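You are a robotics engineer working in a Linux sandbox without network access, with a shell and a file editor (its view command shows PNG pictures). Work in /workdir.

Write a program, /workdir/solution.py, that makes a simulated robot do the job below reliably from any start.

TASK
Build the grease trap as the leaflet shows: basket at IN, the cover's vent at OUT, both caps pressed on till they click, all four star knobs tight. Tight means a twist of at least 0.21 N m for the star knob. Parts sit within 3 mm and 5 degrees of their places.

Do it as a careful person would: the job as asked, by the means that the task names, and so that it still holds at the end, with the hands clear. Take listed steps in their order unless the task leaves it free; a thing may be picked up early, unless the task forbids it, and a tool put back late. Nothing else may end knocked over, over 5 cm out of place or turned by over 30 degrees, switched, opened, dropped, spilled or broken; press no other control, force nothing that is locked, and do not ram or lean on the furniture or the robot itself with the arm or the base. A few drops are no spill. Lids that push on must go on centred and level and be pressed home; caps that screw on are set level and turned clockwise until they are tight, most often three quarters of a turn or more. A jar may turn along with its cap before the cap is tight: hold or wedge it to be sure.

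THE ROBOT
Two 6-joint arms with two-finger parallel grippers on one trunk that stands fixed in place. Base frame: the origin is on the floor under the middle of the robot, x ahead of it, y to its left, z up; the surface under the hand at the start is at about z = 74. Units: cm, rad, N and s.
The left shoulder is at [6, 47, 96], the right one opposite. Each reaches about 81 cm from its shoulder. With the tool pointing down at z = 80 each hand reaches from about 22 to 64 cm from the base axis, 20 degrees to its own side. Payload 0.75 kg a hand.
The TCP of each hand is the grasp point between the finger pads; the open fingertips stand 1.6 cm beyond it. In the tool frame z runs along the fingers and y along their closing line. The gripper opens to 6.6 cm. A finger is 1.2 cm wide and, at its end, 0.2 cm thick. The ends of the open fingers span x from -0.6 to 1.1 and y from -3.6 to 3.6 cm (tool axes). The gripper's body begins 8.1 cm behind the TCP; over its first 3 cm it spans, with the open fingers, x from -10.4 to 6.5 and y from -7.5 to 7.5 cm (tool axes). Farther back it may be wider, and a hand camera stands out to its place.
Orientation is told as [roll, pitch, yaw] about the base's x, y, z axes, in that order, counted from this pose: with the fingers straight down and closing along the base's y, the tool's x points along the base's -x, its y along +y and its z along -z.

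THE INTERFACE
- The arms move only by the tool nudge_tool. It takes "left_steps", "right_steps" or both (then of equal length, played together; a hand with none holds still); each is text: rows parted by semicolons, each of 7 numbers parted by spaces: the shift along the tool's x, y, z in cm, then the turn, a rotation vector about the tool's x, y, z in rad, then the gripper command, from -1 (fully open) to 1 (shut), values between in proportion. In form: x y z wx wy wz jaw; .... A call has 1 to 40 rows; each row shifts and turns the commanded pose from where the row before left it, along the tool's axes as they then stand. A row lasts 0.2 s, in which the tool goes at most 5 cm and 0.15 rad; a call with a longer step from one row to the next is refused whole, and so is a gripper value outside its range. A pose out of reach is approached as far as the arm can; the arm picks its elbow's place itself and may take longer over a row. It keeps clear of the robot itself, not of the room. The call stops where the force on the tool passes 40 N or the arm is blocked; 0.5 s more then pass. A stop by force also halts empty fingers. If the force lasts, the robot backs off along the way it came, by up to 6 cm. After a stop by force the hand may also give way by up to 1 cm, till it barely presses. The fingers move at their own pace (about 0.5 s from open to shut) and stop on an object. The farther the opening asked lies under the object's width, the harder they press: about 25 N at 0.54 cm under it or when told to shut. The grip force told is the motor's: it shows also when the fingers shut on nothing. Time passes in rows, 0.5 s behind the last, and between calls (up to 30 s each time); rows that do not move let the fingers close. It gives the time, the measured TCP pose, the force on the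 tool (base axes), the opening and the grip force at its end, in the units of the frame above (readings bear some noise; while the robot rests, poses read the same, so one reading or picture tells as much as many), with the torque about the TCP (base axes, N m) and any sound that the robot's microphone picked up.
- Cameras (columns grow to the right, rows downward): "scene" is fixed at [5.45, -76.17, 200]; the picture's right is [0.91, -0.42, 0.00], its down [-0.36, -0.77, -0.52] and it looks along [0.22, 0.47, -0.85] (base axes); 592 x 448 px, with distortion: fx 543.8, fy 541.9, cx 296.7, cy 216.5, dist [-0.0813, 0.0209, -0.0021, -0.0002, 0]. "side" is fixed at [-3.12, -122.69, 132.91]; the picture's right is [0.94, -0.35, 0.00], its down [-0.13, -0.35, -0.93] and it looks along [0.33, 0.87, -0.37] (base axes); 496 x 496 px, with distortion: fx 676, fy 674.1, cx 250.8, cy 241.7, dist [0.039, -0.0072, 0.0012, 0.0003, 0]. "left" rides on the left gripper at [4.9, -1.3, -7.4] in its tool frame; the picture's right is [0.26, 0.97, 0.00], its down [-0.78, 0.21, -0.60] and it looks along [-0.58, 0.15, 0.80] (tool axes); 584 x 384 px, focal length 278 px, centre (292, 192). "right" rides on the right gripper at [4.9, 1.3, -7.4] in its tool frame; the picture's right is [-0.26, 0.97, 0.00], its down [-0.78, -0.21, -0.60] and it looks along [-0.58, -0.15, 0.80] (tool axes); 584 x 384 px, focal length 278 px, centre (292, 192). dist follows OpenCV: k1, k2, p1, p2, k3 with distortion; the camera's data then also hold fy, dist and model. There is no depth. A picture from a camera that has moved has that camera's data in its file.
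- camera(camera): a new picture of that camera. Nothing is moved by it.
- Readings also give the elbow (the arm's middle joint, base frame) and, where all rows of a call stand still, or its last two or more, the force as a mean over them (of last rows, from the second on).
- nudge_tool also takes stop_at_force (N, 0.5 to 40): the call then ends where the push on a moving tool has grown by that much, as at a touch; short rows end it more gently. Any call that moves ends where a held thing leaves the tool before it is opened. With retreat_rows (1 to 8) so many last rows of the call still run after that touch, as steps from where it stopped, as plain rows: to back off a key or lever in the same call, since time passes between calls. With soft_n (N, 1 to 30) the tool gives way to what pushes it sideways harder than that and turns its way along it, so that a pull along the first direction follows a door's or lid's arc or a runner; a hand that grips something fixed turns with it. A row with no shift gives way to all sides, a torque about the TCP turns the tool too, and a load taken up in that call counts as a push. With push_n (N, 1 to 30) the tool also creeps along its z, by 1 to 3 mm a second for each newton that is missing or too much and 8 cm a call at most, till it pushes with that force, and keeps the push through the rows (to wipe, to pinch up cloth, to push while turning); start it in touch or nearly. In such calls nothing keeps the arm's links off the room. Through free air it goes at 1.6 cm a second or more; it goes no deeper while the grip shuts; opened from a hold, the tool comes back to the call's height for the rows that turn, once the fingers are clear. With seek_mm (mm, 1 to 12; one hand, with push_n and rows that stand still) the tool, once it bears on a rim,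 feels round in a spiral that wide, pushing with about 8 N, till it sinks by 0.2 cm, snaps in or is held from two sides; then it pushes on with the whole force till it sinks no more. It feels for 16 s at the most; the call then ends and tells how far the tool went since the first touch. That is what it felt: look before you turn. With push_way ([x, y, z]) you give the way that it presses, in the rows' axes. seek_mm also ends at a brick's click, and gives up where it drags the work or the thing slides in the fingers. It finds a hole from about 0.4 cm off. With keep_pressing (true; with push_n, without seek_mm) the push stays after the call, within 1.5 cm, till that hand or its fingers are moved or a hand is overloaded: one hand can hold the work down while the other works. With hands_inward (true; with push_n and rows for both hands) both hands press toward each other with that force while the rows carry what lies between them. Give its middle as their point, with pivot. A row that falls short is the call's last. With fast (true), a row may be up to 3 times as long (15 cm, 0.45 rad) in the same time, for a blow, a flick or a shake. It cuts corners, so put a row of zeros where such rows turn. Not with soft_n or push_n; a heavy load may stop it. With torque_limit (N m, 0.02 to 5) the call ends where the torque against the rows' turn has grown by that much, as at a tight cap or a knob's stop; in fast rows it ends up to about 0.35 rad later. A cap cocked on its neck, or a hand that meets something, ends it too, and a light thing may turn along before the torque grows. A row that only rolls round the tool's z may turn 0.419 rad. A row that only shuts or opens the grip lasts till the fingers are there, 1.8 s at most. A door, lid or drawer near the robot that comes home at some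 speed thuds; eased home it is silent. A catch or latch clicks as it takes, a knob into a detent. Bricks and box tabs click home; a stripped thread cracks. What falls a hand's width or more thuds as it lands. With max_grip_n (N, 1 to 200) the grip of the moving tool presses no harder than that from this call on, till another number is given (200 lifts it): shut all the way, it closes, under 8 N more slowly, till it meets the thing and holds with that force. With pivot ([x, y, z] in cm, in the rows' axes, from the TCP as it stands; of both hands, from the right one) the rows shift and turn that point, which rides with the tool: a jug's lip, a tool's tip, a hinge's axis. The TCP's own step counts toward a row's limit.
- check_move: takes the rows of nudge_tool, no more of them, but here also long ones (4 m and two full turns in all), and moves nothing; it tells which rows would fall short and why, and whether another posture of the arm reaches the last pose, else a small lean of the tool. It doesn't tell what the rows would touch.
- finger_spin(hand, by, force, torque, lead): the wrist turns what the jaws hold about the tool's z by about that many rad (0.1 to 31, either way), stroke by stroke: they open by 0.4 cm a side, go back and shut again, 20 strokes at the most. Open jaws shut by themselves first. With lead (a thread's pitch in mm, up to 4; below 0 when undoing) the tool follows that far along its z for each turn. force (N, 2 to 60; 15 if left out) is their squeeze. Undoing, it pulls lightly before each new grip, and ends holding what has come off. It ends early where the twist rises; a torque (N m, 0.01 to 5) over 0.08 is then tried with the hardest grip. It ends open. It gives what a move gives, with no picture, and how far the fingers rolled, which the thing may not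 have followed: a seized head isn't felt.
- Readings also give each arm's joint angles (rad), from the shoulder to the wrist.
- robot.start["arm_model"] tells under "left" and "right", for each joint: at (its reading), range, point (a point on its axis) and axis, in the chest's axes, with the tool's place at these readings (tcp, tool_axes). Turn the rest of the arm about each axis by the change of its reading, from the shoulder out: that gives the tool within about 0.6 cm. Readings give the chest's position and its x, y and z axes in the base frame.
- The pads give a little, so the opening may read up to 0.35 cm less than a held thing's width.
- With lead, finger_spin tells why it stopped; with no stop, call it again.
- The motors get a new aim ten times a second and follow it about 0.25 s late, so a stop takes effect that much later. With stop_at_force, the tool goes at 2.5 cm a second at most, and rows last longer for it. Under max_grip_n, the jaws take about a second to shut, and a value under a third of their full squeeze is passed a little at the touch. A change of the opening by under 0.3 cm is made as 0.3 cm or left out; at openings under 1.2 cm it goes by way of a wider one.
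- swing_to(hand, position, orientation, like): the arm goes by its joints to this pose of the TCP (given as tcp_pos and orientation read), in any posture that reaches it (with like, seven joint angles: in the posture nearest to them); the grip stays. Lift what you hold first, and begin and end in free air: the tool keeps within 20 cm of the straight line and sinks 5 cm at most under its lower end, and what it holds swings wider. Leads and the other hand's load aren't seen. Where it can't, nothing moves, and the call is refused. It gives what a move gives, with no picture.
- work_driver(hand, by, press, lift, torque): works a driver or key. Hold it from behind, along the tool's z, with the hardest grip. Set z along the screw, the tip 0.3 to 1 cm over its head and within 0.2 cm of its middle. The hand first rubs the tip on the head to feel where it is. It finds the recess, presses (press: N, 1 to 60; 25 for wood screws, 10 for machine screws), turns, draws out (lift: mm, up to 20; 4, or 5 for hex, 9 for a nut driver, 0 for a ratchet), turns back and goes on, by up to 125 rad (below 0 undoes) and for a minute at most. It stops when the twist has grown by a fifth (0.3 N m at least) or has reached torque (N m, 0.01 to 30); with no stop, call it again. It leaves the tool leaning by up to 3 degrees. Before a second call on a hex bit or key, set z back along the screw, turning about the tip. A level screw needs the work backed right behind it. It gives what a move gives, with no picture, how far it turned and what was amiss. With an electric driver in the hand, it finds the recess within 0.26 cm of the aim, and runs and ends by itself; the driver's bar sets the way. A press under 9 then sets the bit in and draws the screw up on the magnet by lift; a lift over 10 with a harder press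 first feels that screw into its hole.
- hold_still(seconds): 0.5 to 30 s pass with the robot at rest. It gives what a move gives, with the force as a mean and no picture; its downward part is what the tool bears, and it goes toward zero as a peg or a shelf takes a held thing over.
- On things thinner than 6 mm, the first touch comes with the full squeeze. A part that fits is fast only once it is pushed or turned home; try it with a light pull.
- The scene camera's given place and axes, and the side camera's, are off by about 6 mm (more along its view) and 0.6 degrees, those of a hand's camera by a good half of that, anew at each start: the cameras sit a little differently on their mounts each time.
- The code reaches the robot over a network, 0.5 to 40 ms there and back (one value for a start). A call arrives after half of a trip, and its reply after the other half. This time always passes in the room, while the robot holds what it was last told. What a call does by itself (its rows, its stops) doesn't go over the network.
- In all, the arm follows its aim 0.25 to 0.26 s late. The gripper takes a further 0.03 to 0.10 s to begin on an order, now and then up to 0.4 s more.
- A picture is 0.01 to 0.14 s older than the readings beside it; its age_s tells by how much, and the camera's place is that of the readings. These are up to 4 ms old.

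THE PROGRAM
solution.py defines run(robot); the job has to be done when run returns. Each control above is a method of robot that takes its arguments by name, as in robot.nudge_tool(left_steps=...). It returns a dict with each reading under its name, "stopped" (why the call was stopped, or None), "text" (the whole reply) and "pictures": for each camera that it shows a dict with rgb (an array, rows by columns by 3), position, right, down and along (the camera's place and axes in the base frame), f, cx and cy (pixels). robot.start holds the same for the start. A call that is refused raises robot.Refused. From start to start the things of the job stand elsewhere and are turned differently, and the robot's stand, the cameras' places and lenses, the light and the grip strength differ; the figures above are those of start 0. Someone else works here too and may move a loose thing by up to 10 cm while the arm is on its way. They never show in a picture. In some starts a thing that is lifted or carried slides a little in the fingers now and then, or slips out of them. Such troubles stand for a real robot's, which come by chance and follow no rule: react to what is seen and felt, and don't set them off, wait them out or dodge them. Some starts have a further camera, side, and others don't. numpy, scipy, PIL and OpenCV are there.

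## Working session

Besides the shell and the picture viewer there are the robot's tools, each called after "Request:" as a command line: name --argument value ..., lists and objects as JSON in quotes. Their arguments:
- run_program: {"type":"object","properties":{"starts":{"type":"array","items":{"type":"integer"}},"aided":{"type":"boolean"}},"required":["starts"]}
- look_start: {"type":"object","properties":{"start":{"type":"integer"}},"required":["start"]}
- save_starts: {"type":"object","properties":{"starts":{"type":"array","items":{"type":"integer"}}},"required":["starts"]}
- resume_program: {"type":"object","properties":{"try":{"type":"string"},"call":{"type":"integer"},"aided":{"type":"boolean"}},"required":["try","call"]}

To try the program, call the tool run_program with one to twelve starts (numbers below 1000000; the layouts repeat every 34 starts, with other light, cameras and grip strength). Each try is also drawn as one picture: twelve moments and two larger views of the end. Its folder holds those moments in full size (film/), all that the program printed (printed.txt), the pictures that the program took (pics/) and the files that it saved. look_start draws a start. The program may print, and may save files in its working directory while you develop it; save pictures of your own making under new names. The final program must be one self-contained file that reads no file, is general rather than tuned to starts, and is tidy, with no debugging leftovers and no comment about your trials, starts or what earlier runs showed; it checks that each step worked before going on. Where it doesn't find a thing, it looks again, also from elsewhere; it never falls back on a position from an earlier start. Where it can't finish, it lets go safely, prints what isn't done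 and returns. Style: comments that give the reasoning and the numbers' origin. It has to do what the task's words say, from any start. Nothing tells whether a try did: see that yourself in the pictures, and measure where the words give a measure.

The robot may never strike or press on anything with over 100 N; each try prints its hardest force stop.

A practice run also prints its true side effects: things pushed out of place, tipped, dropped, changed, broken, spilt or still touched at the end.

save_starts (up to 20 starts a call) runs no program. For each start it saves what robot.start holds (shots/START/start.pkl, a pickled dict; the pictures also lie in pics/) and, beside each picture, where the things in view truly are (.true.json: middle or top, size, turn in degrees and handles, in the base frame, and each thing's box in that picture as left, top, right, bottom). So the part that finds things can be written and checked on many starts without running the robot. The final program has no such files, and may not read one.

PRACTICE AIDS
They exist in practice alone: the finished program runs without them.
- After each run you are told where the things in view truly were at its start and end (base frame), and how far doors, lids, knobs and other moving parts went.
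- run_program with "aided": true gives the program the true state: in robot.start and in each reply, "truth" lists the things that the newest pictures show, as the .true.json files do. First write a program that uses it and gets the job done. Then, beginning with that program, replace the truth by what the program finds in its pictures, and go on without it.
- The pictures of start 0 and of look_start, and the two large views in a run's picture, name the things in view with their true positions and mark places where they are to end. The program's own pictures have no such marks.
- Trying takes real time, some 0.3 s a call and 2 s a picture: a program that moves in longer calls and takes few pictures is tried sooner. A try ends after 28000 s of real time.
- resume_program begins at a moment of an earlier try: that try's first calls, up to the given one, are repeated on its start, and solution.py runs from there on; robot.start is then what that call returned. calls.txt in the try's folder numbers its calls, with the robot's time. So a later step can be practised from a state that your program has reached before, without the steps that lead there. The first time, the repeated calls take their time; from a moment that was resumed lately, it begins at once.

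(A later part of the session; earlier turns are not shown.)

```bash
cd /workdir && cat dev/mc_insert.py dev/md_knob.py
```

```text
from mb_handle import *
# ======================================================================================
# Building in. The free hand's camera watches the part and the tank together, so that what the arms' readings
# are still off by drops out.
# ======================================================================================
# A pinched part can slide along the pads and swivel between them, but hardly move across them (tool axes).
SLIDE = np.diag(np.array([0.25, 0.12, 0.25, 0.8 * DEG, 3 * DEG, 0.8 * DEG]) ** 2)
# Larger slips are sought from these starting points, the smallest first.
SLIPS = [shift(0.6 * x, 0, 0.6 * z) @ turn(k * 8 * DEG * Y)
         for x, z, k in sorted(product(range(-4, 5), repeat=3), key=lambda slip: norm(np.multiply(slip, (1.4, 1, 1.2))))[:130]]
FIT_ERROR = spread(0.04, 0.04, 0.1, 0.1)        # no fit is better than the shapes are
SUNK = 0.78                                     # a knob stands 0.95 cm high on the stud's end, 0.6 on its thread


def carried(point, T):
    """How a small step about a point moves the pose T."""
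    J = np.eye(6)
    J[:3, 3:] = np.cross(np.eye(3), T[:3, 3] - point).T
    return J


def way_in(step, side):
    """A part's poses, told from its seat, from just over the mouth to just inside it."""
    over = shift((step.mouth + 0.5) * Z)
    if step.name in FITTINGS:                   # first the groove meets the wall, 0.6 cm deeper the web meets the notch
        return [over, shift((step.mouth - 0.8) * Z), shift((step.mouth - 1.8) * Z)]
    if "plate" not in step.name:
        return [over, shift(max(step.mouth - 1.3, -0.3) * Z)]
    # A plate has 1.5 mm of play a side. So one corner goes in first, 2 mm off its wall, and is then pressed
    # against that wall while the other corner comes down.
    tilted = turn(-side * 5 * DEG * X, about=(0, side * 7.55, 0))
    return [shift(0, -side * 0.2, step.mouth + 0.5) @ tilted, shift(0, -side * 0.2, step.mouth - 0.65) @ tilted,
            shift(0, side * 0.25, step.mouth - 0.75) @ tilted, shift(0, side * 0.25, step.mouth - 0.9),
            shift(0, side * 0.1, step.mouth - 1.8)]


class Placing:
    """The last few cm of a held part's way to its seat. `watched` tells whether the other hand looks on."""

    def __init__(self, world, arm, step, seat):
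        self.world, self.arm, self.step, self.seat, self.watched = world, arm, step, seat, False

    def tool(self, offset):
        """The tool's pose that holds the part so far off its seat."""
        return self.world.tank.pose @ self.seat @ offset @ inv(self.arm.hold)

    @property
    def offset(self):
        return inv(self.world.tank.pose @ self.seat) @ self.arm.tool @ self.arm.hold

    @property
    def height(self):
        middle = self.arm.held.shape.middle
        return apply(self.offset, middle)[2] - middle[2]

    def views(self):
        return [self.world.picture(arm) for arm in (self.world.arms if self.watched else [self.arm])]

    def sight(self):
        self.world.sight(self.arm, self.watched)

    def slide_in(self):
        arm, step, tool = self.arm, self.step, self.tool
        self.sight()
        over, *way = max((way_in(step, side) for side in BOTH), key=lambda way: arm.margin(tool(way[0])))
        for _ in range(4):
            above = max(min(step.clear, self.height) - step.mouth - 0.5, 0)
            arm.move(tool(shift(above * Z) @ over), tool(over), pace=1.2)
            self.sight()
            arm.settle(tool(over), point=arm.hold[:3, 3])
            arm.clicked = False
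            if self.enter(way) and self.is_inside():
                break
            arm.move_toward(shift((step.mouth + 0.8 - self.height) * Z) @ arm.tool, pace=1.0, bound=True)
        else:
            raise Setback(f"the {step.name} does not go in")
        if step.mouth > 1.2:                    # a cap is as far down as it goes
            if self.height > 1.0:
                arm.move(tool(shift(0.6 * Z)), pace=1.2, stop_at_force=25)
            if self.height < 1.5:
                arm.move(tool(shift(-0.4 * Z)), pace=0.6, bound=True)
            if self.height > 0.3:
                arm.push(10)
            if self.height > 0.5:
                raise Setback(f"the {step.name} sticks {self.height:.1f} cm over its seat")

    def enter(self, way):
        """Go on into the mouth. True if the hand has got as low as it then should."""
        arm, step = self.arm, self.step
        if step.name in (*FITTINGS, "cover"):
            for offset in way:
                arm.move(self.tool(offset), pace=0.6, bound=True)
                if self.height > offset[2, 3] + 0.5:
                    arm.push(6, seek_mm=6)
                if self.height > offset[2, 3] + 0.6:
                    return False
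            return True
        arm.move(*(self.tool(offset) for offset in way), pace=0.6, bound=True)
        if step.name.endswith("cap"):
            if not arm.clicked and self.height > step.mouth - 0.2:
                arm.push(8, seek_mm=4)
            if self.height < step.mouth:
                arm.press_till_click()
            return arm.clicked or self.height < step.mouth - 0.35
        return self.height < step.mouth - 0.7

    def is_inside(self):
        """A part that has caught on the rim slides or swivels in the fingers, and the hand does not feel that."""
        step = self.step
        if step.mouth < 5:
            return True
        self.sight()
        corners = self.arm.held.shape.corners
        feet = corners[np.abs(corners[:, 2]) < 0.01]
        moves = apply(self.offset, feet) - feet
        return (np.abs(moves[:, :2]).max() < (0.7 if step.name == "basket" else 0.4)
                and moves[:, 2].max() < step.mouth - (1.1 if step.name in FITTINGS else 0.6))

    def find_stud(self):
        """The cover, by which the tank is now seen, has 1 mm of play on the studs."""
        world, views = self.world, self.views()
        world.register(views)
        found = fit(SHAPES["stud"], world.tank.pose @ self.seat, spread(0.08, 0.03, 0.2, 0.2), views, world.others())
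        if found and found.share > SEEN:
            self.seat = flat(*(inv(world.tank.pose) @ found.pose)[:2, 3], self.seat[2, 3], yaw_of(self.seat))

    def start_thread(self):
        """Get a knob onto its stud and start the thread.

        Within 1.2 mm of the stud's middle the knob sinks by 3.5 mm. The arm is not that exact, and the robot's
        own search drags the tank along. So the knob is dabbed on, each time where the bore is most likely to be
        by now, and the cameras tell where it has landed."""
        arm, mouth = self.arm, self.step.mouth
        self.find_stud()
        self.sight()
        arm.move(self.tool(shift((mouth + 1.2) * Z)), pace=1.2)
        self.sight()
        spots = np.mgrid[-0.4:0.41:0.04, -0.4:0.41:0.04].reshape(2, -1).T
        chances = np.exp(-0.5 * (spots ** 2).sum(1) / 0.09 ** 2)
        drift = np.zeros(2)
        for k in range(20):
            aim = spots[np.argmax(chances)]
            up, over, down = (arm.joints(self.tool(shift(*(aim - drift), mouth + z))) for z in (1.2, 0.4, -0.45))
            # Every joint comes from the same side each time, so that its friction errs alike and can be allowed for.
            way = np.where(down > over, 1, -1)
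            arm.follow([over - way * np.maximum(np.abs(over - up), 0.007)], pace=0.9, bound=k > 0)
            arm.follow([over, down], pace=0.5)
            self.sight()
            *landed, height = self.offset[:3, 3]
            if height > mouth + 0.5:
                raise Setback("something lies on the stud")
            if (height < SUNK or norm(landed) < 0.1) and self.catches(drift):
                return
            drift += (0.6 if k else 0.9) * np.clip(landed - aim, -0.3, 0.3)
            chances *= 1 - 0.8 * np.exp(-0.5 * ((spots - landed) ** 2).sum(1) / 0.09 ** 2)
        raise Setback("the knob does not go on its stud")

    def catches(self, drift):
        """Turn the knob back and forth under a light push. If it only sinks during that, do it once more."""
        arm, turned = self.arm, self.step.turns[-1]
        for _ in range(2):
            *landed, height = self.offset[:3, 3]
            pressed = shift(*(landed - drift), height - 0.4)
            arm.move(self.tool(pressed @ turn(0.15 * Z)), self.tool(pressed @ turned), pace=0.7, bound=True)
            self.sight()
            if self.offset[2, 3] > SUNK or norm(self.offset[:2, 3]) > 0.3 or tilt_of(self.offset) > 6 * DEG:
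                break
            if height < SUNK:
                return True
        arm.move(self.tool(shift(*self.offset[:2, 3], self.step.mouth + 1.0) @ turned), pace=0.9, bound=True)
        self.sight()
        return False


class Inserter(Handler):
    def fit_held(self, arm, view):
        """Measure how the part sits in the fingers. None if the picture does not show that."""
        thing, tool, others, best = arm.held, arm.tool, self.others(arm.held), None
        # A bar that is pinched corner to corner may also roll, and a small part may settle any way round.
        slide = in_axes(SLIDE + np.diag([0, 0, 0, (0.4 * arm.hold[1, 2]) ** 2, 0, 0]), tool)
        slide += (thing.shape.radius < 3) * in_axes(spread(0, 0, 4, 8), tool @ arm.hold)
        for k, slip in enumerate(SLIPS):
            T = tool @ slip @ arm.hold
            J = carried(tool[:3, 3], T)
            found = fit(thing.shape, T, J @ slide @ J.T, [view], others, starts=24 if k else 48, keep=1 if k else 3)
            if found and (best is None or found.score > best.score + (0.1 * abs(best.score) if k else 0)):
                best = found
            if best and best.share > 0.6:
                break
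        if best and best.share > SEEN:
            thing.pose, arm.hold = best.pose, inv(tool) @ best.pose
            return best

    def register(self, views):
        """Find the tank in these pictures, then correct each camera's pose by how it shows the tank."""
        shape, others = self.tank.shape, self.others(self.tank)
        found = fit(shape, level(self.tank.pose, STAND), spread(0.4, 0.1, 0.3, 1.2), views, others)
        if not found or found.share < SEEN:
            raise Setback("the tank is no longer where it was")
        self.set_tank(found.pose)
        for view in views if len(views) > 1 else ():
            own = fit(shape, found.pose, spread(0.15, 0.15, 0.2, 0.2), [view], others, starts=16)
            if own and own.share > SEEN:
                view.pose = found.pose @ inv(own.pose) @ view.pose

    def sight(self, arm, watched):
        """Measure the held part against the tank."""
        thing, tank, partner = arm.held, self.tank, self.other(arm)
        # The cover hides the tank, which the watching hand has seen before.
        own = self.picture(partner if watched and thing.name == "cover" else arm)
        held = self.fit_held(arm, own)
        if not held:
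            raise Setback(f"the {thing.name} is not seen in the fingers")
        if thing.name == "cover":
            return
        # Unknown are steps of the part, of the tank, and of all that the other camera sees. Each fit narrows
        # them down, and so keeps the next one from settling on the wrong edges.
        poses = {thing: held.pose, tank: level(tank.pose, STAND)}
        steps = np.zeros(18)
        cov = block_diag(held.cov + FIT_ERROR, spread(0.4, 0.1, 0.3, 1.2), spread(0.2, 0.2, 0.3, 0.3))
        one, none = np.eye(6), np.zeros((6, 6))
        sightings, seen = [(own, tank, np.c_[none, one, none])], []
        if watched:
            aside = self.picture(partner)
            sightings = [(aside, tank, np.c_[none, one, carried(held.pose[:3, 3], poses[tank])]), *sightings,
                         (aside, thing, np.c_[one, none, one])]
        for view, target, J in sightings:
            expected = moved(poses[target], J @ steps)
            found = fit(target.shape, expected, J @ cov @ J.T + FIT_ERROR, [view], self.others(target))
            if found and found.share > SEEN:
                sure = loosened(found.info, FIT_ERROR)
                cov = np.linalg.inv(np.linalg.inv(cov) + J.T @ sure @ J)
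                steps = steps + cov @ J.T @ sure @ step_to(expected, found.pose)
                seen.append(target)
        if tank not in seen:
            raise Setback("the tank is no longer where it was")
        arm.hold = inv(arm.tool) @ moved(held.pose, steps[:6])
        self.set_tank(moved(poses[tank], steps[6:12]))

    def watch(self, arm, step, seat, tools):
        """Bring the other hand's camera to where it sees the mouth from aside, clear of these poses of the arm."""
        spot = apply(self.tank.pose @ seat, (step.mouth + 0.4) * Z)
        own = unit((spot - (tools[0] @ arm.mount)[:3, 3]) * [1, 1, 0])
        balls = arm.balls(arm.joints(tools)).reshape(-1, 4)

        def cost(ways, _):
            lean = np.arccos(-ways[:, 2])
            return 1.5 * np.abs(lean - 0.85) + 0.5 * np.abs(unit(ways * [1, 1, 0]) @ own)

        for extra in (0, 6, 12):
            try:
                return self.look(self.other(arm), spot, min(18 + SHAPES[step.name].radius, 30) + extra, cost,
                                 keep_off=balls)
            except Setback:
                pass

    def set_down(self, arm, pose):
        """Put the held thing down at a pose in which it rests."""
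        thing = arm.held
        self.go(arm, shift(3 * Z) @ pose @ inv(arm.hold))
        self.fit_held(arm, self.picture(arm))
        tool = pose @ inv(arm.hold)
        arm.move(shift(2.6 * Z) @ tool, shift(1.2 * Z) @ tool, pace=0.9)
        if arm.tool[2, 3] > tool[2, 3] + 1.75:  # it has missed its slot in the rack
            arm.push(6, seek_mm=6)
        arm.move(shift(-0.3 * Z) @ tool, pace=0.9, bound=True)
        self.release(arm)
        self.set_pose(thing, pose)

    def insert(self, arm, step, seat):
        """Build the held part in and let go of it."""
        thing, partner = arm.held, self.other(arm)
        job = Placing(self, arm, step, seat)
        if not self.fit_held(arm, self.picture(arm)):
            raise Setback(f"the {thing.name} is not seen in the fingers")
        tools = np.array([job.tool(shift(step.clear * Z)), job.tool(np.eye(4))])
        if arm.margin(tools).min() < -0.08:
            raise Setback(f"as it is held, the {thing.name} does not reach its place")
        view = self.watch(arm, step, seat, tools)
        if view:
            self.register([view])
        posture = partner.q
        self.go(arm, job.tool(shift((step.clear + 0.8) * Z)))       # it may have slipped lower on the way
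        job.watched = view and (np.abs(partner.q - posture).max() < 0.05 or self.watch(arm, step, seat, tools))
        job.start_thread() if step.name == "star knob" else job.slide_in()
        self.release(arm)
        thing.clicked = arm.clicked
        self.confirm(thing, step, job.views())

    def nearest_seat(self, thing, step):
        """The seat nearest to a part as it was last seen, and by how many cm it misses being in it."""
        seen, middle = inv(self.tank.pose) @ thing.pose, thing.shape.middle
        seat = min(step.seats, key=lambda seat: norm(seat - seen))
        off = apply(seen, middle) - apply(seat, middle)
        # A cap has yet to be pressed and a knob to be turned down. Nothing can stand lower than its seat.
        high = SUNK if step.name == "star knob" else step.mouth + 0.1 if step.name.endswith("cap") else 0.4
        miss = max(norm(off[:2]) - (0.7 if step.name == "cover" else 0.4), off[2] - high, 5 * (tilt_of(seen) - 8 * DEG))
        return flat(*seat[:2, 3], seen[2, 3], yaw_of(seen)) if step.name == "star knob" else seat, miss

    def confirm(self, thing, step, views):
        """Note whether these pictures show a part in its place, now that it has been let go."""
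        if step.name != "cover":
            self.register(views)
        # The guides leave a part next to no play, but for a knob's turn; the cover has hidden the tank for a while.
        cov = {"star knob": spread(0.12, 0.3, 2, 8), "cover": spread(0.3, 0.3, 1, 1)}.get(step.name, spread(0.12, 0.3, 0.5, 1))
        found = fit(thing.shape, self.tank.pose @ self.nearest_seat(thing, step)[0], cov, views, self.others(thing))
        if found and found.share > SEEN:
            self.set_pose(thing, found.pose)
            seat, miss = self.nearest_seat(thing, step)
            if miss < 0:
                thing.seat, thing.built_in = seat, True
                self.set_tank(found.pose @ inv(seat) if step.name == "cover" else self.tank.pose)

    def press(self, cap):
        """Press a cap home with the shut fingertips."""
        spot = apply(cap.pose, cap.shape.corners[:, 2].max() * Z)
        tools = shift(spot) @ GAZES @ shift(-0.5, 0, -1.6)         # the middle of the fingers' ends
        free = self.gaps(placed(hand_balls(0.0), shift(0.3 * Z) @ tools), self.others(cap)).min(1) > 0.2
        costs = [np.where(free & (arm.margin(shift(3 * Z) @ tools) > 0.05) & (arm.margin(tools) > 0.05),
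                          tools[:, 2, 2] + 0.01 * np.abs(arm.joints(tools)[:, 5]), np.inf) for arm in self.arms]
        k, best = np.unravel_index(np.argmin(costs), np.shape(costs))
        if costs[k][best] == np.inf:
            raise Setback(f"neither hand reaches the {cap.name}")
        arm, tool = self.arms[k], tools[best]
        self.make_way(arm, spot)
        arm.grip(0.0)
        self.go(arm, shift(3 * Z) @ tool)
        arm.clicked = False
        arm.move(shift(1.0 * Z) @ tool, tool, pace=0.8)
        arm.press_till_click()
        cap.clicked = arm.clicked
        arm.move(shift(3 * Z) @ tool, pace=1.2)
        if not cap.clicked:
            raise Setback(f"the {cap.name} does not click")
from mc_insert import *
# ======================================================================================
# Star knobs: about five turns of 1 mm each, in strokes as long as the arm's reach allows.
# ======================================================================================
LOBE = np.pi / 3
PITCH = 0.1
ACROSS = 2.74                                   # the knob's width over two flats
WIDE = 5.2                                      # opened so far, the fingers pass a cm outside the lobes
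# Twists in N m, beyond the wrist's friction. 0.21 is asked; the mean of two readings is good to 0.02.
TIGHT, ENOUGH = 0.31, 0.255
# Grips across two flats, in the frame of a knob that is home. The first turns about the hand's last joint alone.
# The second has the fingers' middle, which lies beside the TCP, on the flats, and so bears 0.1 N m more.
SPINNING = frame(DOWN, 2.35 * Z)
WRENCHING = frame(DOWN, 2.15 * Z) @ shift(-0.48 * X)


def stroke_range(world, knob):
    """The arm, and the turns of its hand (from, down to) through which it can go. The hand has to stand
    upright: then only its last joint moves, whereas the play of the large ones would drag the tank about."""
    angles, best = np.arange(0, 4 * np.pi, 5 * DEG), (-np.inf,)
    axis = world.tank.pose @ shift(*knob.seat[:2, 3], RIM + LID)
    tools = np.array([axis @ turn(angle * Z) @ SPINNING for angle in angles])
    for arm in world.arms:
        free = (arm.margin(tools) > 0.04) & (arm.margin(tools @ shift(-3 * Z)) > -0.1)
        free[free] = world.gaps(placed(hand_balls(WIDE), tools[free]), world.others(knob)).min(1, initial=3) > 0.1
        for first, last in np.flatnonzero(np.diff(np.r_[0, free, 0])).reshape(-1, 2):
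            if (last - first) * 5 * DEG > 2 * LOBE:
                worth = min((last - first) * 5 * DEG, 5.5) + arm.margin(tools[(first + last) // 2])
                best = max(best, (worth, arm, angles[last - 1], angles[first]), key=lambda way: way[0])
    if len(best) == 1:
        raise Setback("neither hand can turn the knob there")
    return best[1:]


class Screwing:
    """A started knob's way down its stud."""

    def __init__(self, world, knob):
        self.world, self.knob, self.stud = world, knob, knob.seat[:2, 3]
        self.arm, self.first, self.last = stroke_range(world, knob)
        self.bias, self.frictions = np.zeros(3), []

    def tool(self, angle, grip):
        return shift(self.bias) @ self.world.tank.pose @ shift(*self.stud, RIM + LID) @ turn(angle * Z) @ grip

    def arc(self, a, b, grip):
        """Going clockwise the hand presses with a few newtons, which keeps the thread engaged."""
        return self.arm.joints(np.array([shift(-0.3 * Z * (b < a)) @ self.tool(angle, grip)
                                         for angle in np.linspace(a, b, int(abs(b - a) / 0.1) + 2)[1:]]))

    def flats(self):
        """The hand's turn at which a stroke begins."""
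        return self.first - (self.first - yaw_of(self.knob.seat)) % LOBE

    def twist(self):
        """The torque against a clockwise turn of the hand, with the friction of its last joint."""
        return -self.arm.torque @ self.arm.read[:3, 2]

    def see(self):
        """Follow the tank, which wanders a little with each stroke, and see how the knob stands on its stud."""
        world, knob, views = self.world, self.knob, [self.world.picture(self.arm)]
        world.register(views)
        fits = [fit(knob.shape, knob.pose @ turn(k * LOBE / 3 * Z), spread(0.15, 0.2, 0.5, 7), views, world.others(knob))
                for k in range(3)]
        found = max(filter(None, fits), key=lambda found: found.score, default=None)
        seen = found and inv(world.tank.pose) @ found.pose
        if not found or found.share < 0.27 or norm(seen[:2, 3] - self.stud) > 0.5:
            knob.built_in = False
            raise Setback("the knob is not seen on its stud")
        knob.seat = flat(*self.stud, seen[2, 3], yaw_of(seen))
        world.set_tank(world.tank.pose @ shift(*(seen[:2, 3] - self.stud), 0))

    def close(self, grip):
        """Take hold of the knob; returns the hand's turn."""
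        arm, angle = self.arm, self.flats()
        if arm.margin(self.tool((self.first + self.last) / 2, grip)) < -0.05:
            raise Setback("the tank has wandered out of reach")
        arm.settle(self.tool(angle, grip), 0.15)
        arm.grip(0.0)
        if not 2.5 < arm.opening < 3.2:
            raise Setback("the fingers missed the knob")
        return angle

    def go_back(self, angle):
        """Let go after a stroke that began at this turn of the hand, and wind the hand back."""
        arm, knob, before = self.arm, self.knob, self.knob.middle
        now = angle + 0.3 - (0.3 + yaw_of(inv(self.tool(angle, SPINNING)) @ arm.tool)) % (2 * np.pi)
        knob.seat = flat(*self.stud, knob.seat[2, 3] - PITCH * (angle - now) / (2 * np.pi), now)
        arm.grip(WIDE)
        arm.follow(self.arc(now, max(self.flats(), now), SPINNING), pace=3.2)
        self.see()
        # Where the hand has drawn the knob, there its true middle is: aim the other way by as much.
        self.bias = np.clip(self.bias - 0.6 * (knob.middle - before) * [1, 1, 0], -0.35, 0.35)

    def spin(self):
        """One long stroke. False if the knob has begun to bear."""
        angle = self.close(SPINNING)
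        free = self.arm.follow(self.arc(angle, self.last, SPINNING), pace=3.2, bound=True, torque_limit=0.15)
        if free:                                # the reading is all friction then
            self.frictions.append(self.twist())
        self.go_back(angle)
        return free

    def wrench(self):
        """Turn on in small steps, each good for 0.035 N m, and return the highest twist reached. The fingers may
        first slide for up to 8 steps, till they lie flat on the knob. If the twist stops growing after that,
        the tank turns along or they slide off again, and more would only do harm."""
        arm, angle = self.arm, self.close(WRENCHING)
        friction = np.median(self.frictions) if len(self.frictions) > 2 else 0.13
        twists, means, bearing = [0.0], [], []
        for now in angle - 0.06 * np.arange(20):
            arm.follow(self.arc(now, now - 0.06, WRENCHING), pace=1.0, bound=True)
            twists.append(self.twist() - friction)
            means.append(np.mean(twists[-2:]))
            if bearing or arm.opening < ACROSS + 0.03 or len(means) > 8:
                bearing.append(means[-1])
            stalled = max(bearing, default=0) > 0.15 and np.argmax(bearing) < len(bearing) - 3
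            if means[-1] > TIGHT or stalled or arm.opening < ACROSS - 0.12:
                break
        self.go_back(angle)
        return max(means)

    def finish(self):
        arm, twists = self.arm, []
        self.world.make_way(arm, self.knob.middle)
        arm.jaw = WIDE
        self.world.go(arm, self.tool(self.flats(), SPINNING) @ shift(-3 * Z))
        self.see()
        tool = self.tool(self.flats(), SPINNING)
        arm.move(tool @ shift(-3 * Z), tool, pace=1.2)
        for _ in range(int(70 / (self.first - self.last - LOBE))):          # the thread is 40 rad long
            if twists and twists[-1] > 0.12 or not self.spin():
                twists.append(self.wrench())
                # Weak fingers may not get that far, but what several tries agree on needs less margin.
                if twists[-1] > ENOUGH or len(twists) > 2 and min(twists[-3:]) > 0.21:
                    return arm.move(arm.tool @ shift(-3 * Z), pace=1.5)
                if len(twists) > 5:
                    break
        raise Setback("the knob does not get tight")
```

```bash
cd /workdir && cat tmp/t56.py; cat dev/drv.py; cat tmp/mk.py; cat dev/dbg.py | head -80; ls runs | tail -12; ls runs/037_start117
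```

```text
import sys; sys.path.insert(0,'dev')
from rp import *
# usage: run kind call [views]
R=Run(sys.argv[1]); K=KINDS[sys.argv[2]]; ims=[]
f=[f for f in R.fits if f.n<=int(sys.argv[3])][-1]; sh,T,cov,views,others=R.get(f); print(f.n,f.by,f.name,len(views),[n for n,p in f.others])
if f.name=='star knob' and f.res and len(sys.argv)>5: others=others+[(sh,f.res[0])]
for v in [views[int(k)] for k in sys.argv[4].split(',')]:
    o=Outlines(v,K,others); G=list(o.guesses()); r=find(K,[v],others); print('guesses',len(G),r and (fmt(r.pose),round(r.share,2),round(r.merit,2)))
    v2=copy(v); v2.rgb=v.rgb.copy(); v2.rgb[o.mask]+=[0,90,0]; v2.rgb[~o.known]*=[1,0.6,0.6]; v2.rgb=v2.rgb.clip(0,255)
    ims.append(overlay(v2,[(K.shape,r.pose)] if r else [],1.2,None,tag=''))
sheet(ims,2)
"""Development driver: tracing and checkpoints."""
from me_main import *
import dbg
from dbg import *
cv2.setNumThreads(1)
def short(r): return ' | '.join(l for l in r['text'].split('\n') if not l.startswith(('right_','left_','chest','left joints','right joints','clock')))
def setup(overlays=True):
    B=Builder
    import m8_world,mb_handle,mc_insert,md_knob,me_main
    record([m8_world,mb_handle,mc_insert,md_knob,me_main])
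    trace(B)
    f=lambda p:None if p is None else '(%.1f,%.1f,%.0f)'%(p[0],p[1],p[2]/DEG)
    wrap_method(B,'work',before=lambda w,s:(log('=== WORK',w.done,s.name),save(w,f'step{w.done}')))
    S=Screwing
    wrap_method(S,'finish',before=lambda j:(log('=== SCREW',j.arm.name,'range',round((j.first-j.last)/DEG)),save(j.world,f'screw{j.world.done}')),after=lambda r,j:log(' screwed',fmt(j.knob.seat),tru(j.knob)))
    wrap_method(S,'wrench',before=lambda j:log('  wrench'),after=lambda r,j:log('  wrenched %.2f'%r))
    wrap_method(S,'twist',after=lambda r,j:log('   twist %.2f'%r,j.arm.opening,'q6 %.2f'%j.arm.q[5]))
    wrap_method(S,'see',after=lambda r,j:log('   knob',fmt(j.knob.seat),[(t['centre'],t['yaw']) for t in P[0].truth if t['name']=='star knob' and norm(j.knob.middle-t['centre'])<2],'tank',fmt(j.world.tank.pose)))
    wrap_method(Arm,'press_till_click',before=lambda a:log('  preclick',a.force,fmt(a.tool)),after=lambda r,a:log('  click',a.clicked,a.force,fmt(a.tool)))
    wrap_method(Arm,'ease',before=lambda a:log('  ease',a.force,fmt(a.tool)))
    wrap_method(B,'insert',before=lambda w,a,s,seat:(log(' insert',a.name,'lean',round(np.arccos(min(1,-(w.tank.pose@seat@inv(a.hold))[2,2]))/DEG)),save(w,f'insert{w.done}')))
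    wrap_method(B,'station_for',after=lambda r,w,t,s,_:log(' station',f(place_of(w.tank.pose)),'->',f(r)))
    wrap_method(B,'press',before=lambda w,c:log(' PRESS'))
    wrap_method(B,'set_down',before=lambda w,a,p:log(' set_down',fmt(p)))
    wrap_method(B,'recover',before=lambda w,put_back:log(' RECOVER',put_back))
    wrap_method(B,'watch',after=lambda r,w,*a:r or log(' NO WATCH'))
    J=Placing; rel=lambda j:fmt(inv(j.world.tank.pose@j.step.seat)@j.arm.tool@j.arm.hold)
    wrap_method(J,'enter',before=lambda j,wy:log('  before',rel(j)),after=lambda r,j,wy:log('  enter',r,'height %.2f'%j.height,rel(j),j.arm.force))
    wrap_method(J,'is_inside',after=lambda r,j:r or log('  NOT INSIDE'))
    wrap_method(J,'find_stud',after=lambda r,j:log('  stud',j.seat[:2,3],P[0].fit and (round(P[0].fit.share,2),P[0].fit.count)))
    wrap_method(J,'catches',after=lambda r,j,d:log('  catches',r,fmt(j.offset),j.arm.force,'drift',d))
    js=J.sight
    def sight(j):
        b=fmt(j.offset); js(j); j.world.others(); log('  sight',b,'->',fmt(j.offset),tru(j.arm.held),'| tank',fmt(j.world.tank.pose),tru(j.world.tank),j.arm.force)
    J.sight=sight
    wrap_method(B,'release',before=lambda w,a:a.held and log('  release',fmt(inv(w.tank.pose)@a.tool@a.hold),a.force,a.opening))
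    wrap_method(B,'add',after=lambda r,w,n,p:log(' found',n,fmt(p),tru(w.things[-1])))
    wrap_method(Arm,'push',before=lambda a,force,**k:log('  prepush',a.force),after=lambda r,a,force,**k:log('  push',force,k,a.clicked,short(a.reply)[:130]))
    c=B.confirm
    def confirm(w,t,s,views):
        try: return c(w,t,s,views)
        finally:
            r=P[0].fit; log('  confirm',t.built_in,r and f'{r.share:.2f} n{r.count} '+fmt(inv(w.tank.pose)@r.pose),tru(t),'| tank',fmt(w.tank.pose),tru(w.tank))
    B.confirm=confirm
def main(robot,run=None,call=0,until=99,overlays=True,hook=None,post=None,skip=0):
    robot=start(robot,call); setup(overlays); del STEPS[:skip]; until-=skip
    try:
        if run:
            w=load(glob.glob(f'/workdir/runs/{run}*/ck_{call}.pkl')[0])
        else:
            w=Builder(robot); w.look_round(); log('offsets',w.left.offsets/DEG,w.right.offsets/DEG); w.rate_stations()
        if hook: hook(w)
        del STEPS[until:]
        w.build()
        post and post(w)
        if until+skip>=14: w.withdraw(); log('DONE',P[0].clock)
        else: save(w,'end')
    except Exception: log(traceback.format_exc())
def knobtest(w):
    knob=w.pieces.pop(); w.things.append(knob); w.set_tank(w.tank.pose)
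    w.tank.shape=w.tank.kind.shape=joined([(SHAPES['closed tank'],np.eye(4)),*((p.shape,p.seat) for p in w.pieces)],0.5)
    for dx,z in ((0,2.35),(0.38,1.95),(0.2,1.95),(0.55,1.95),(0,1.95),(0.38,2.35),(0.38,1.95)):
        j=Screwing(w,knob); arm=j.arm; G=frame(DOWN,z*Z)@shift(-dx*X)
        arm.jaw=WIDE; w.go(arm,j.tool(j.flats(),SPINNING)@shift(-3*Z)); j.see()
        T=j.tool(j.flats(),G); arm.move(T@shift(-3*Z),T,pace=1.2)
        a=j.close(G); wd=arm.opening; out=[]; y0=yaw_of(w.tank.pose)
        for k in range(9):
            arm.follow(j.arc(a-0.06*k,a-0.06*k-0.06,G),pace=1.0,bound=True); t=-np.dot(arm.reply[arm.name+'_torque'],arm.read[:3,2]); out.append('%.2f/%.2f'%(t,arm.opening))
            if arm.opening<wd-0.15 or t>0.62: break
        j.go_back(a); arm.move(arm.tool@shift(-3*Z))
        log('LAB',dx,z,wd,' '.join(out),'tank turned %.1f'%(wrap(yaw_of(w.tank.pose)-y0)/DEG))
def by_start(**kw):
    """Arguments of main by the start's number: s16=dict(...), other=dict(...)"""
    return kw.get('s'+os.getcwd().split('start')[-1],kw.get('other',{}))
import sys
# usage: mk.py "args of main"
open('/workdir/solution.py','w').write(f'''import os
os.environ['OMP_NUM_THREADS']=os.environ['OPENBLAS_NUM_THREADS']='1'
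import sys; sys.path.insert(0,'/workdir/dev')
from drv import *
def run(robot):
    main(robot,{sys.argv[1] if len(sys.argv)>1 else ''})
''')
"""Development helpers: call counting, checkpoints, logs."""
import sys,os,pickle,time,traceback,glob
import m3_parts,m7_find,m4_vision
from m1_geom import *
np.set_printoptions(precision=2,suppress=True,linewidth=200)
T0=time.process_time()
class Proxy:
    def __init__(s,robot,n=0): s.__dict__.update(r=robot,n=n,truth={},clock=0,last=None,shots=0); open('first_call','w').write(str(n))
    def __getattr__(s,k):
        v=getattr(s.r,k)
        if k in('Refused','start'): return v
        def f(**kw):
            s.n+=1; r=v(**kw); s.clock=r.get('clock',s.clock); s.last=r
            if r.get('stopped'): log('   STOP',k,r['stopped'])
            for l in r.get('text','').splitlines():
                if l.startswith('heard'): log('   SOUND',l,r.get('heard'))
            th=r.get('truth'); s.shots+=k=='camera'
            if th and k=='camera':
                s.truth=th['things'] if isinstance(th,dict) else th
            return r
        return f
P=[None]
def log(*a): print(f'{P[0].n if P[0] else 0}',*a,flush=True)
def ids():
    d={id(v):('k',k) for k,v in m7_find.KINDS.items()}; d.update({id(v):('s',k) for k,v in m3_parts.SHAPES.items()}); return d
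def save(obj,tag):
    D=ids()
    class Pk(pickle.Pickler):
        def persistent_id(s,o): return ('r',0) if o is P[0] else D.get(id(o))
    Pk(open(f'ck_{P[0].n}.pkl','wb')).dump(obj); log('CK',tag,f'{P[0].clock:.0f}s cpu{time.process_time()-T0:.0f}')
def load(path):
    class Up(pickle.Unpickler):
        def persistent_load(s,p): return P[0] if p[0]=='r' else (m7_find.KINDS if p[0]=='k' else m3_parts.SHAPES)[p[1]]
    w=Up(open(path,'rb')).load()
    from copy import copy
    for t in w.things: t.__dict__.setdefault('misses',[]); t.__dict__.setdefault('clicked',False); t.__dict__.setdefault('built_in',t.seat is not None)
    for a in w.arms: a.__dict__.setdefault('clicked',False)
    if not hasattr(w,'pieces'):
        w.pieces=[]; w.tank.kind=copy(w.tank.kind)
        for t in list(w.things):
            if t.seat is not None: t.seat[2,3]=0.2 if t.seat[2,3]<1 else 6.2; w.absorb(t)
    if w.scene: w.scene.k=0
    return w
def fmt(T): return f'({T[0,3]:.2f} {T[1,3]:.2f} {T[2,3]:.2f} y{yaw_of(T)/DEG:.1f} t{tilt_of(T)/DEG:.1f})'
def stp(v): return '('+' '.join(f'{x:.2f}' for x in v[:3])+' | '+' '.join(f'{x/DEG:.1f}' for x in v[3:])+')'
NM={'tank':'grease trap tank','closed tank':'grease trap cover','basket':'strainer basket','cover':'grease trap cover','board':'lid board','rack':'trap parts board'}
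def tru(thing):
    c=[t for t in P[0].truth if t['name']==NM.get(thing.name,thing.name)]
    if not c: return 'truth?'
    m=apply(thing.pose,[0,0,14.83] if thing.name=='closed tank' else m3_parts.SHAPES[thing.name].middle)
    t=min(c,key=lambda t:norm(m-t['centre']))
    return f"E{np.round(m-t['centre'],2)} Y{t['yaw']:.0f} T{t['tilt']}"
VIEWS=[]
def keep(view,things,tag):
    """Save an overlay picture."""
    from show import overlay
    os.makedirs('ov',exist_ok=True)
    cv2.imwrite(f'ov/{P[0].n:04d}_{len(VIEWS):03d}_{tag}.jpg',overlay(view,things,2,tag=f'{P[0].n} {tag}'),[1,88]); VIEWS.append(0)
def wrap_method(cls,name,before=None,after=None):
    f=getattr(cls,name)
    def g(self,*a,**k):
        if before: before(self,*a,**k)
        r=f(self,*a,**k)
        if after: after(r,self,*a,**k)
        return r
    setattr(cls,name,g)
def start(robot,n=0):
    sys.stdout=open('out.txt','w',buffering=1); P[0]=Proxy(robot,n); return P[0]
FITS=[]
def record(mods):
    """Keep every fit's inputs, for replay offline."""
    import m4_vision
    V=m4_vision.View; init=V.__init__; names={id(v):k for k,v in m3_parts.SHAPES.items()}
    def vi(s,*a,**k): init(s,*a,**k); s.k=P[0].shots
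    V.__init__=vi
    out=open('fits.pkl','wb')
    def fit(shape,T,cov,views,others=(),**k):
        r=m4_vision.fit(shape,T,cov,views,others,**k)
        for s in [shape]+[s for s,_ in others]:
            if id(s) not in names: names[id(s)]='tank%d'%len(names); FITS.append(s); pickle.dump(dict(new=names[id(s)],shape=s),out)
035_start109
035_start110
035_start111
036_start2
037_start112
037_start113
037_start114
037_start115
037_start116
037_start117
037_start118
037_start119
calls.txt
film
film.png
first_call
fits.pkl
out.txt
pics
printed.txt
solution.py
```

```bash
cd /workdir && cat runs/037_start117/out.txt | cut -c1-220 | tail -70; cat dev/rp.py
```

```text
43  found full rack (49.91 -33.85 73.97 y-90.1 t0.5) E[-0.09  0.08 -0.  ] Y-90 T0
45  found basket (66.78 -42.00 74.37 y78.1 t7.3) E[ 0.02  0.14 -0.38] Y-102 T7
45  found outlet tee (48.52 -53.36 76.48 y-150.9 t90.2) E[-0.16  0.06 -0.2 ] Y-151 T90
53  found cover (55.40 28.86 74.72 y-92.1 t0.2) E[ 0.   -0.04 -0.05] Y-92 T0
53  found board (49.48 28.94 73.43 y87.2 t2.0) E[-0.42 -0.16  0.  ] Y-92 T0
55  found rodding cap (33.91 26.60 74.46 y15.0 t2.7) E[-0.14  0.01 -0.29] Y36 T0
55  found vent cap (40.38 15.20 74.47 y12.4 t27.8) E[-0.03 -0.08 -0.23] Y-129 T32
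55  found star knob (41.47 30.99 74.64 y66.4 t8.2) E[-0.13  0.05 -0.16] Y126 T0
85 Traceback (most recent call last):
  File "/workdir/dev/drv.py", line 51, in main
    w=Builder(robot); w.look_round(); log('offsets',w.left.offsets/DEG,w.right.offsets/DEG); w.rate_stations()
                      ~~~~~~~~~~~~^^
  File "/workdir/dev/m8_world.py", line 269, in look_round
    raise Setback(f"not found: {', '.join(missing)}")
m1_geom.Setback: not found: star knob, star knob, star knob

"""Replay of recorded fits."""
import glob,json,pickle,os,time
from me_main import *
from show import overlay,sheet
from dbg import fmt,stp,NM
np.set_printoptions(precision=2,suppress=True,linewidth=200)
class Run:
    def __init__(s,run):
        s.d=sorted(glob.glob(f'/workdir/runs/{run}*'))[0]; s.fits=[]; f=open(s.d+'/fits.pkl','rb')
        try:
            while 1:
                d=pickle.load(f)
                if 'new' in d: SHAPES[d['new']]=d['shape']
                else: s.fits.append(SimpleNamespace(**d))
        except EOFError: pass
        s.pics=sorted((p for p in glob.glob(s.d+'/pics/*.png') if not os.path.basename(p).startswith('000_')),key=lambda p:int(os.path.basename(p).split('_')[0]))
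        if not os.path.exists(s.d+'/first_call') or int(open(s.d+'/first_call').read()): s.pics=s.pics[1:] if len(s.pics)>max(v[0] for f in s.fits for v in f.views) else s.pics
    def view(s,k,pose,free):
        p=s.pics[k-1]; d=json.load(open(p[:-4]+'.json')); d['rgb']=cv2.imread(p)[:,:,::-1]
        v=View(d,pose); v.free=cv2.imdecode(free,0)>0; v.arm=SimpleNamespace(calibrated=True); return v
    def get(s,f): return SHAPES[f.name],f.T,f.cov,[s.view(*v) for v in f.views],[(SHAPES[n],p) for n,p in f.others if n]
def true_pose(f):
    t=[t for t in f.truth if t['name']==NM.get(f.name,f.name)]; m=apply(f.res[0] if f.res else f.T,SHAPES[f.name].middle)
    return min(t,key=lambda t:norm(m-t['centre'])) if t else None
if __name__=='__main__':
    # rp.py run scale cols call[.index][:crop]...   (no call: list)
    import sys; R=Run(sys.argv[1]); ims=[]
    for a in sys.argv[4:]:
        a,*crop=a.split(':'); n,*k=a.split('.'); F=[f for f in R.fits if f.n==int(n)]
        for j,f in enumerate(F): print(n,j,f.by,f.name,len(f.views),f.res and (fmt(f.res[0]),round(f.res[1],2),f.res[2]))
        f=F[int(k[0]) if k else -1]; sh,T,cov,views,others=R.get(f)
        for v in views:
            im=overlay(v,[(sh,f.res[0] if f.res else T)],float(sys.argv[2]),crop and list(map(int,crop[0].split(','))),tag=a,others=others); ims.append(im)
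    if os.path.exists('/workdir/tmp/a.png'): os.remove('/workdir/tmp/a.png')
    sheet(ims,int(sys.argv[3]))
```

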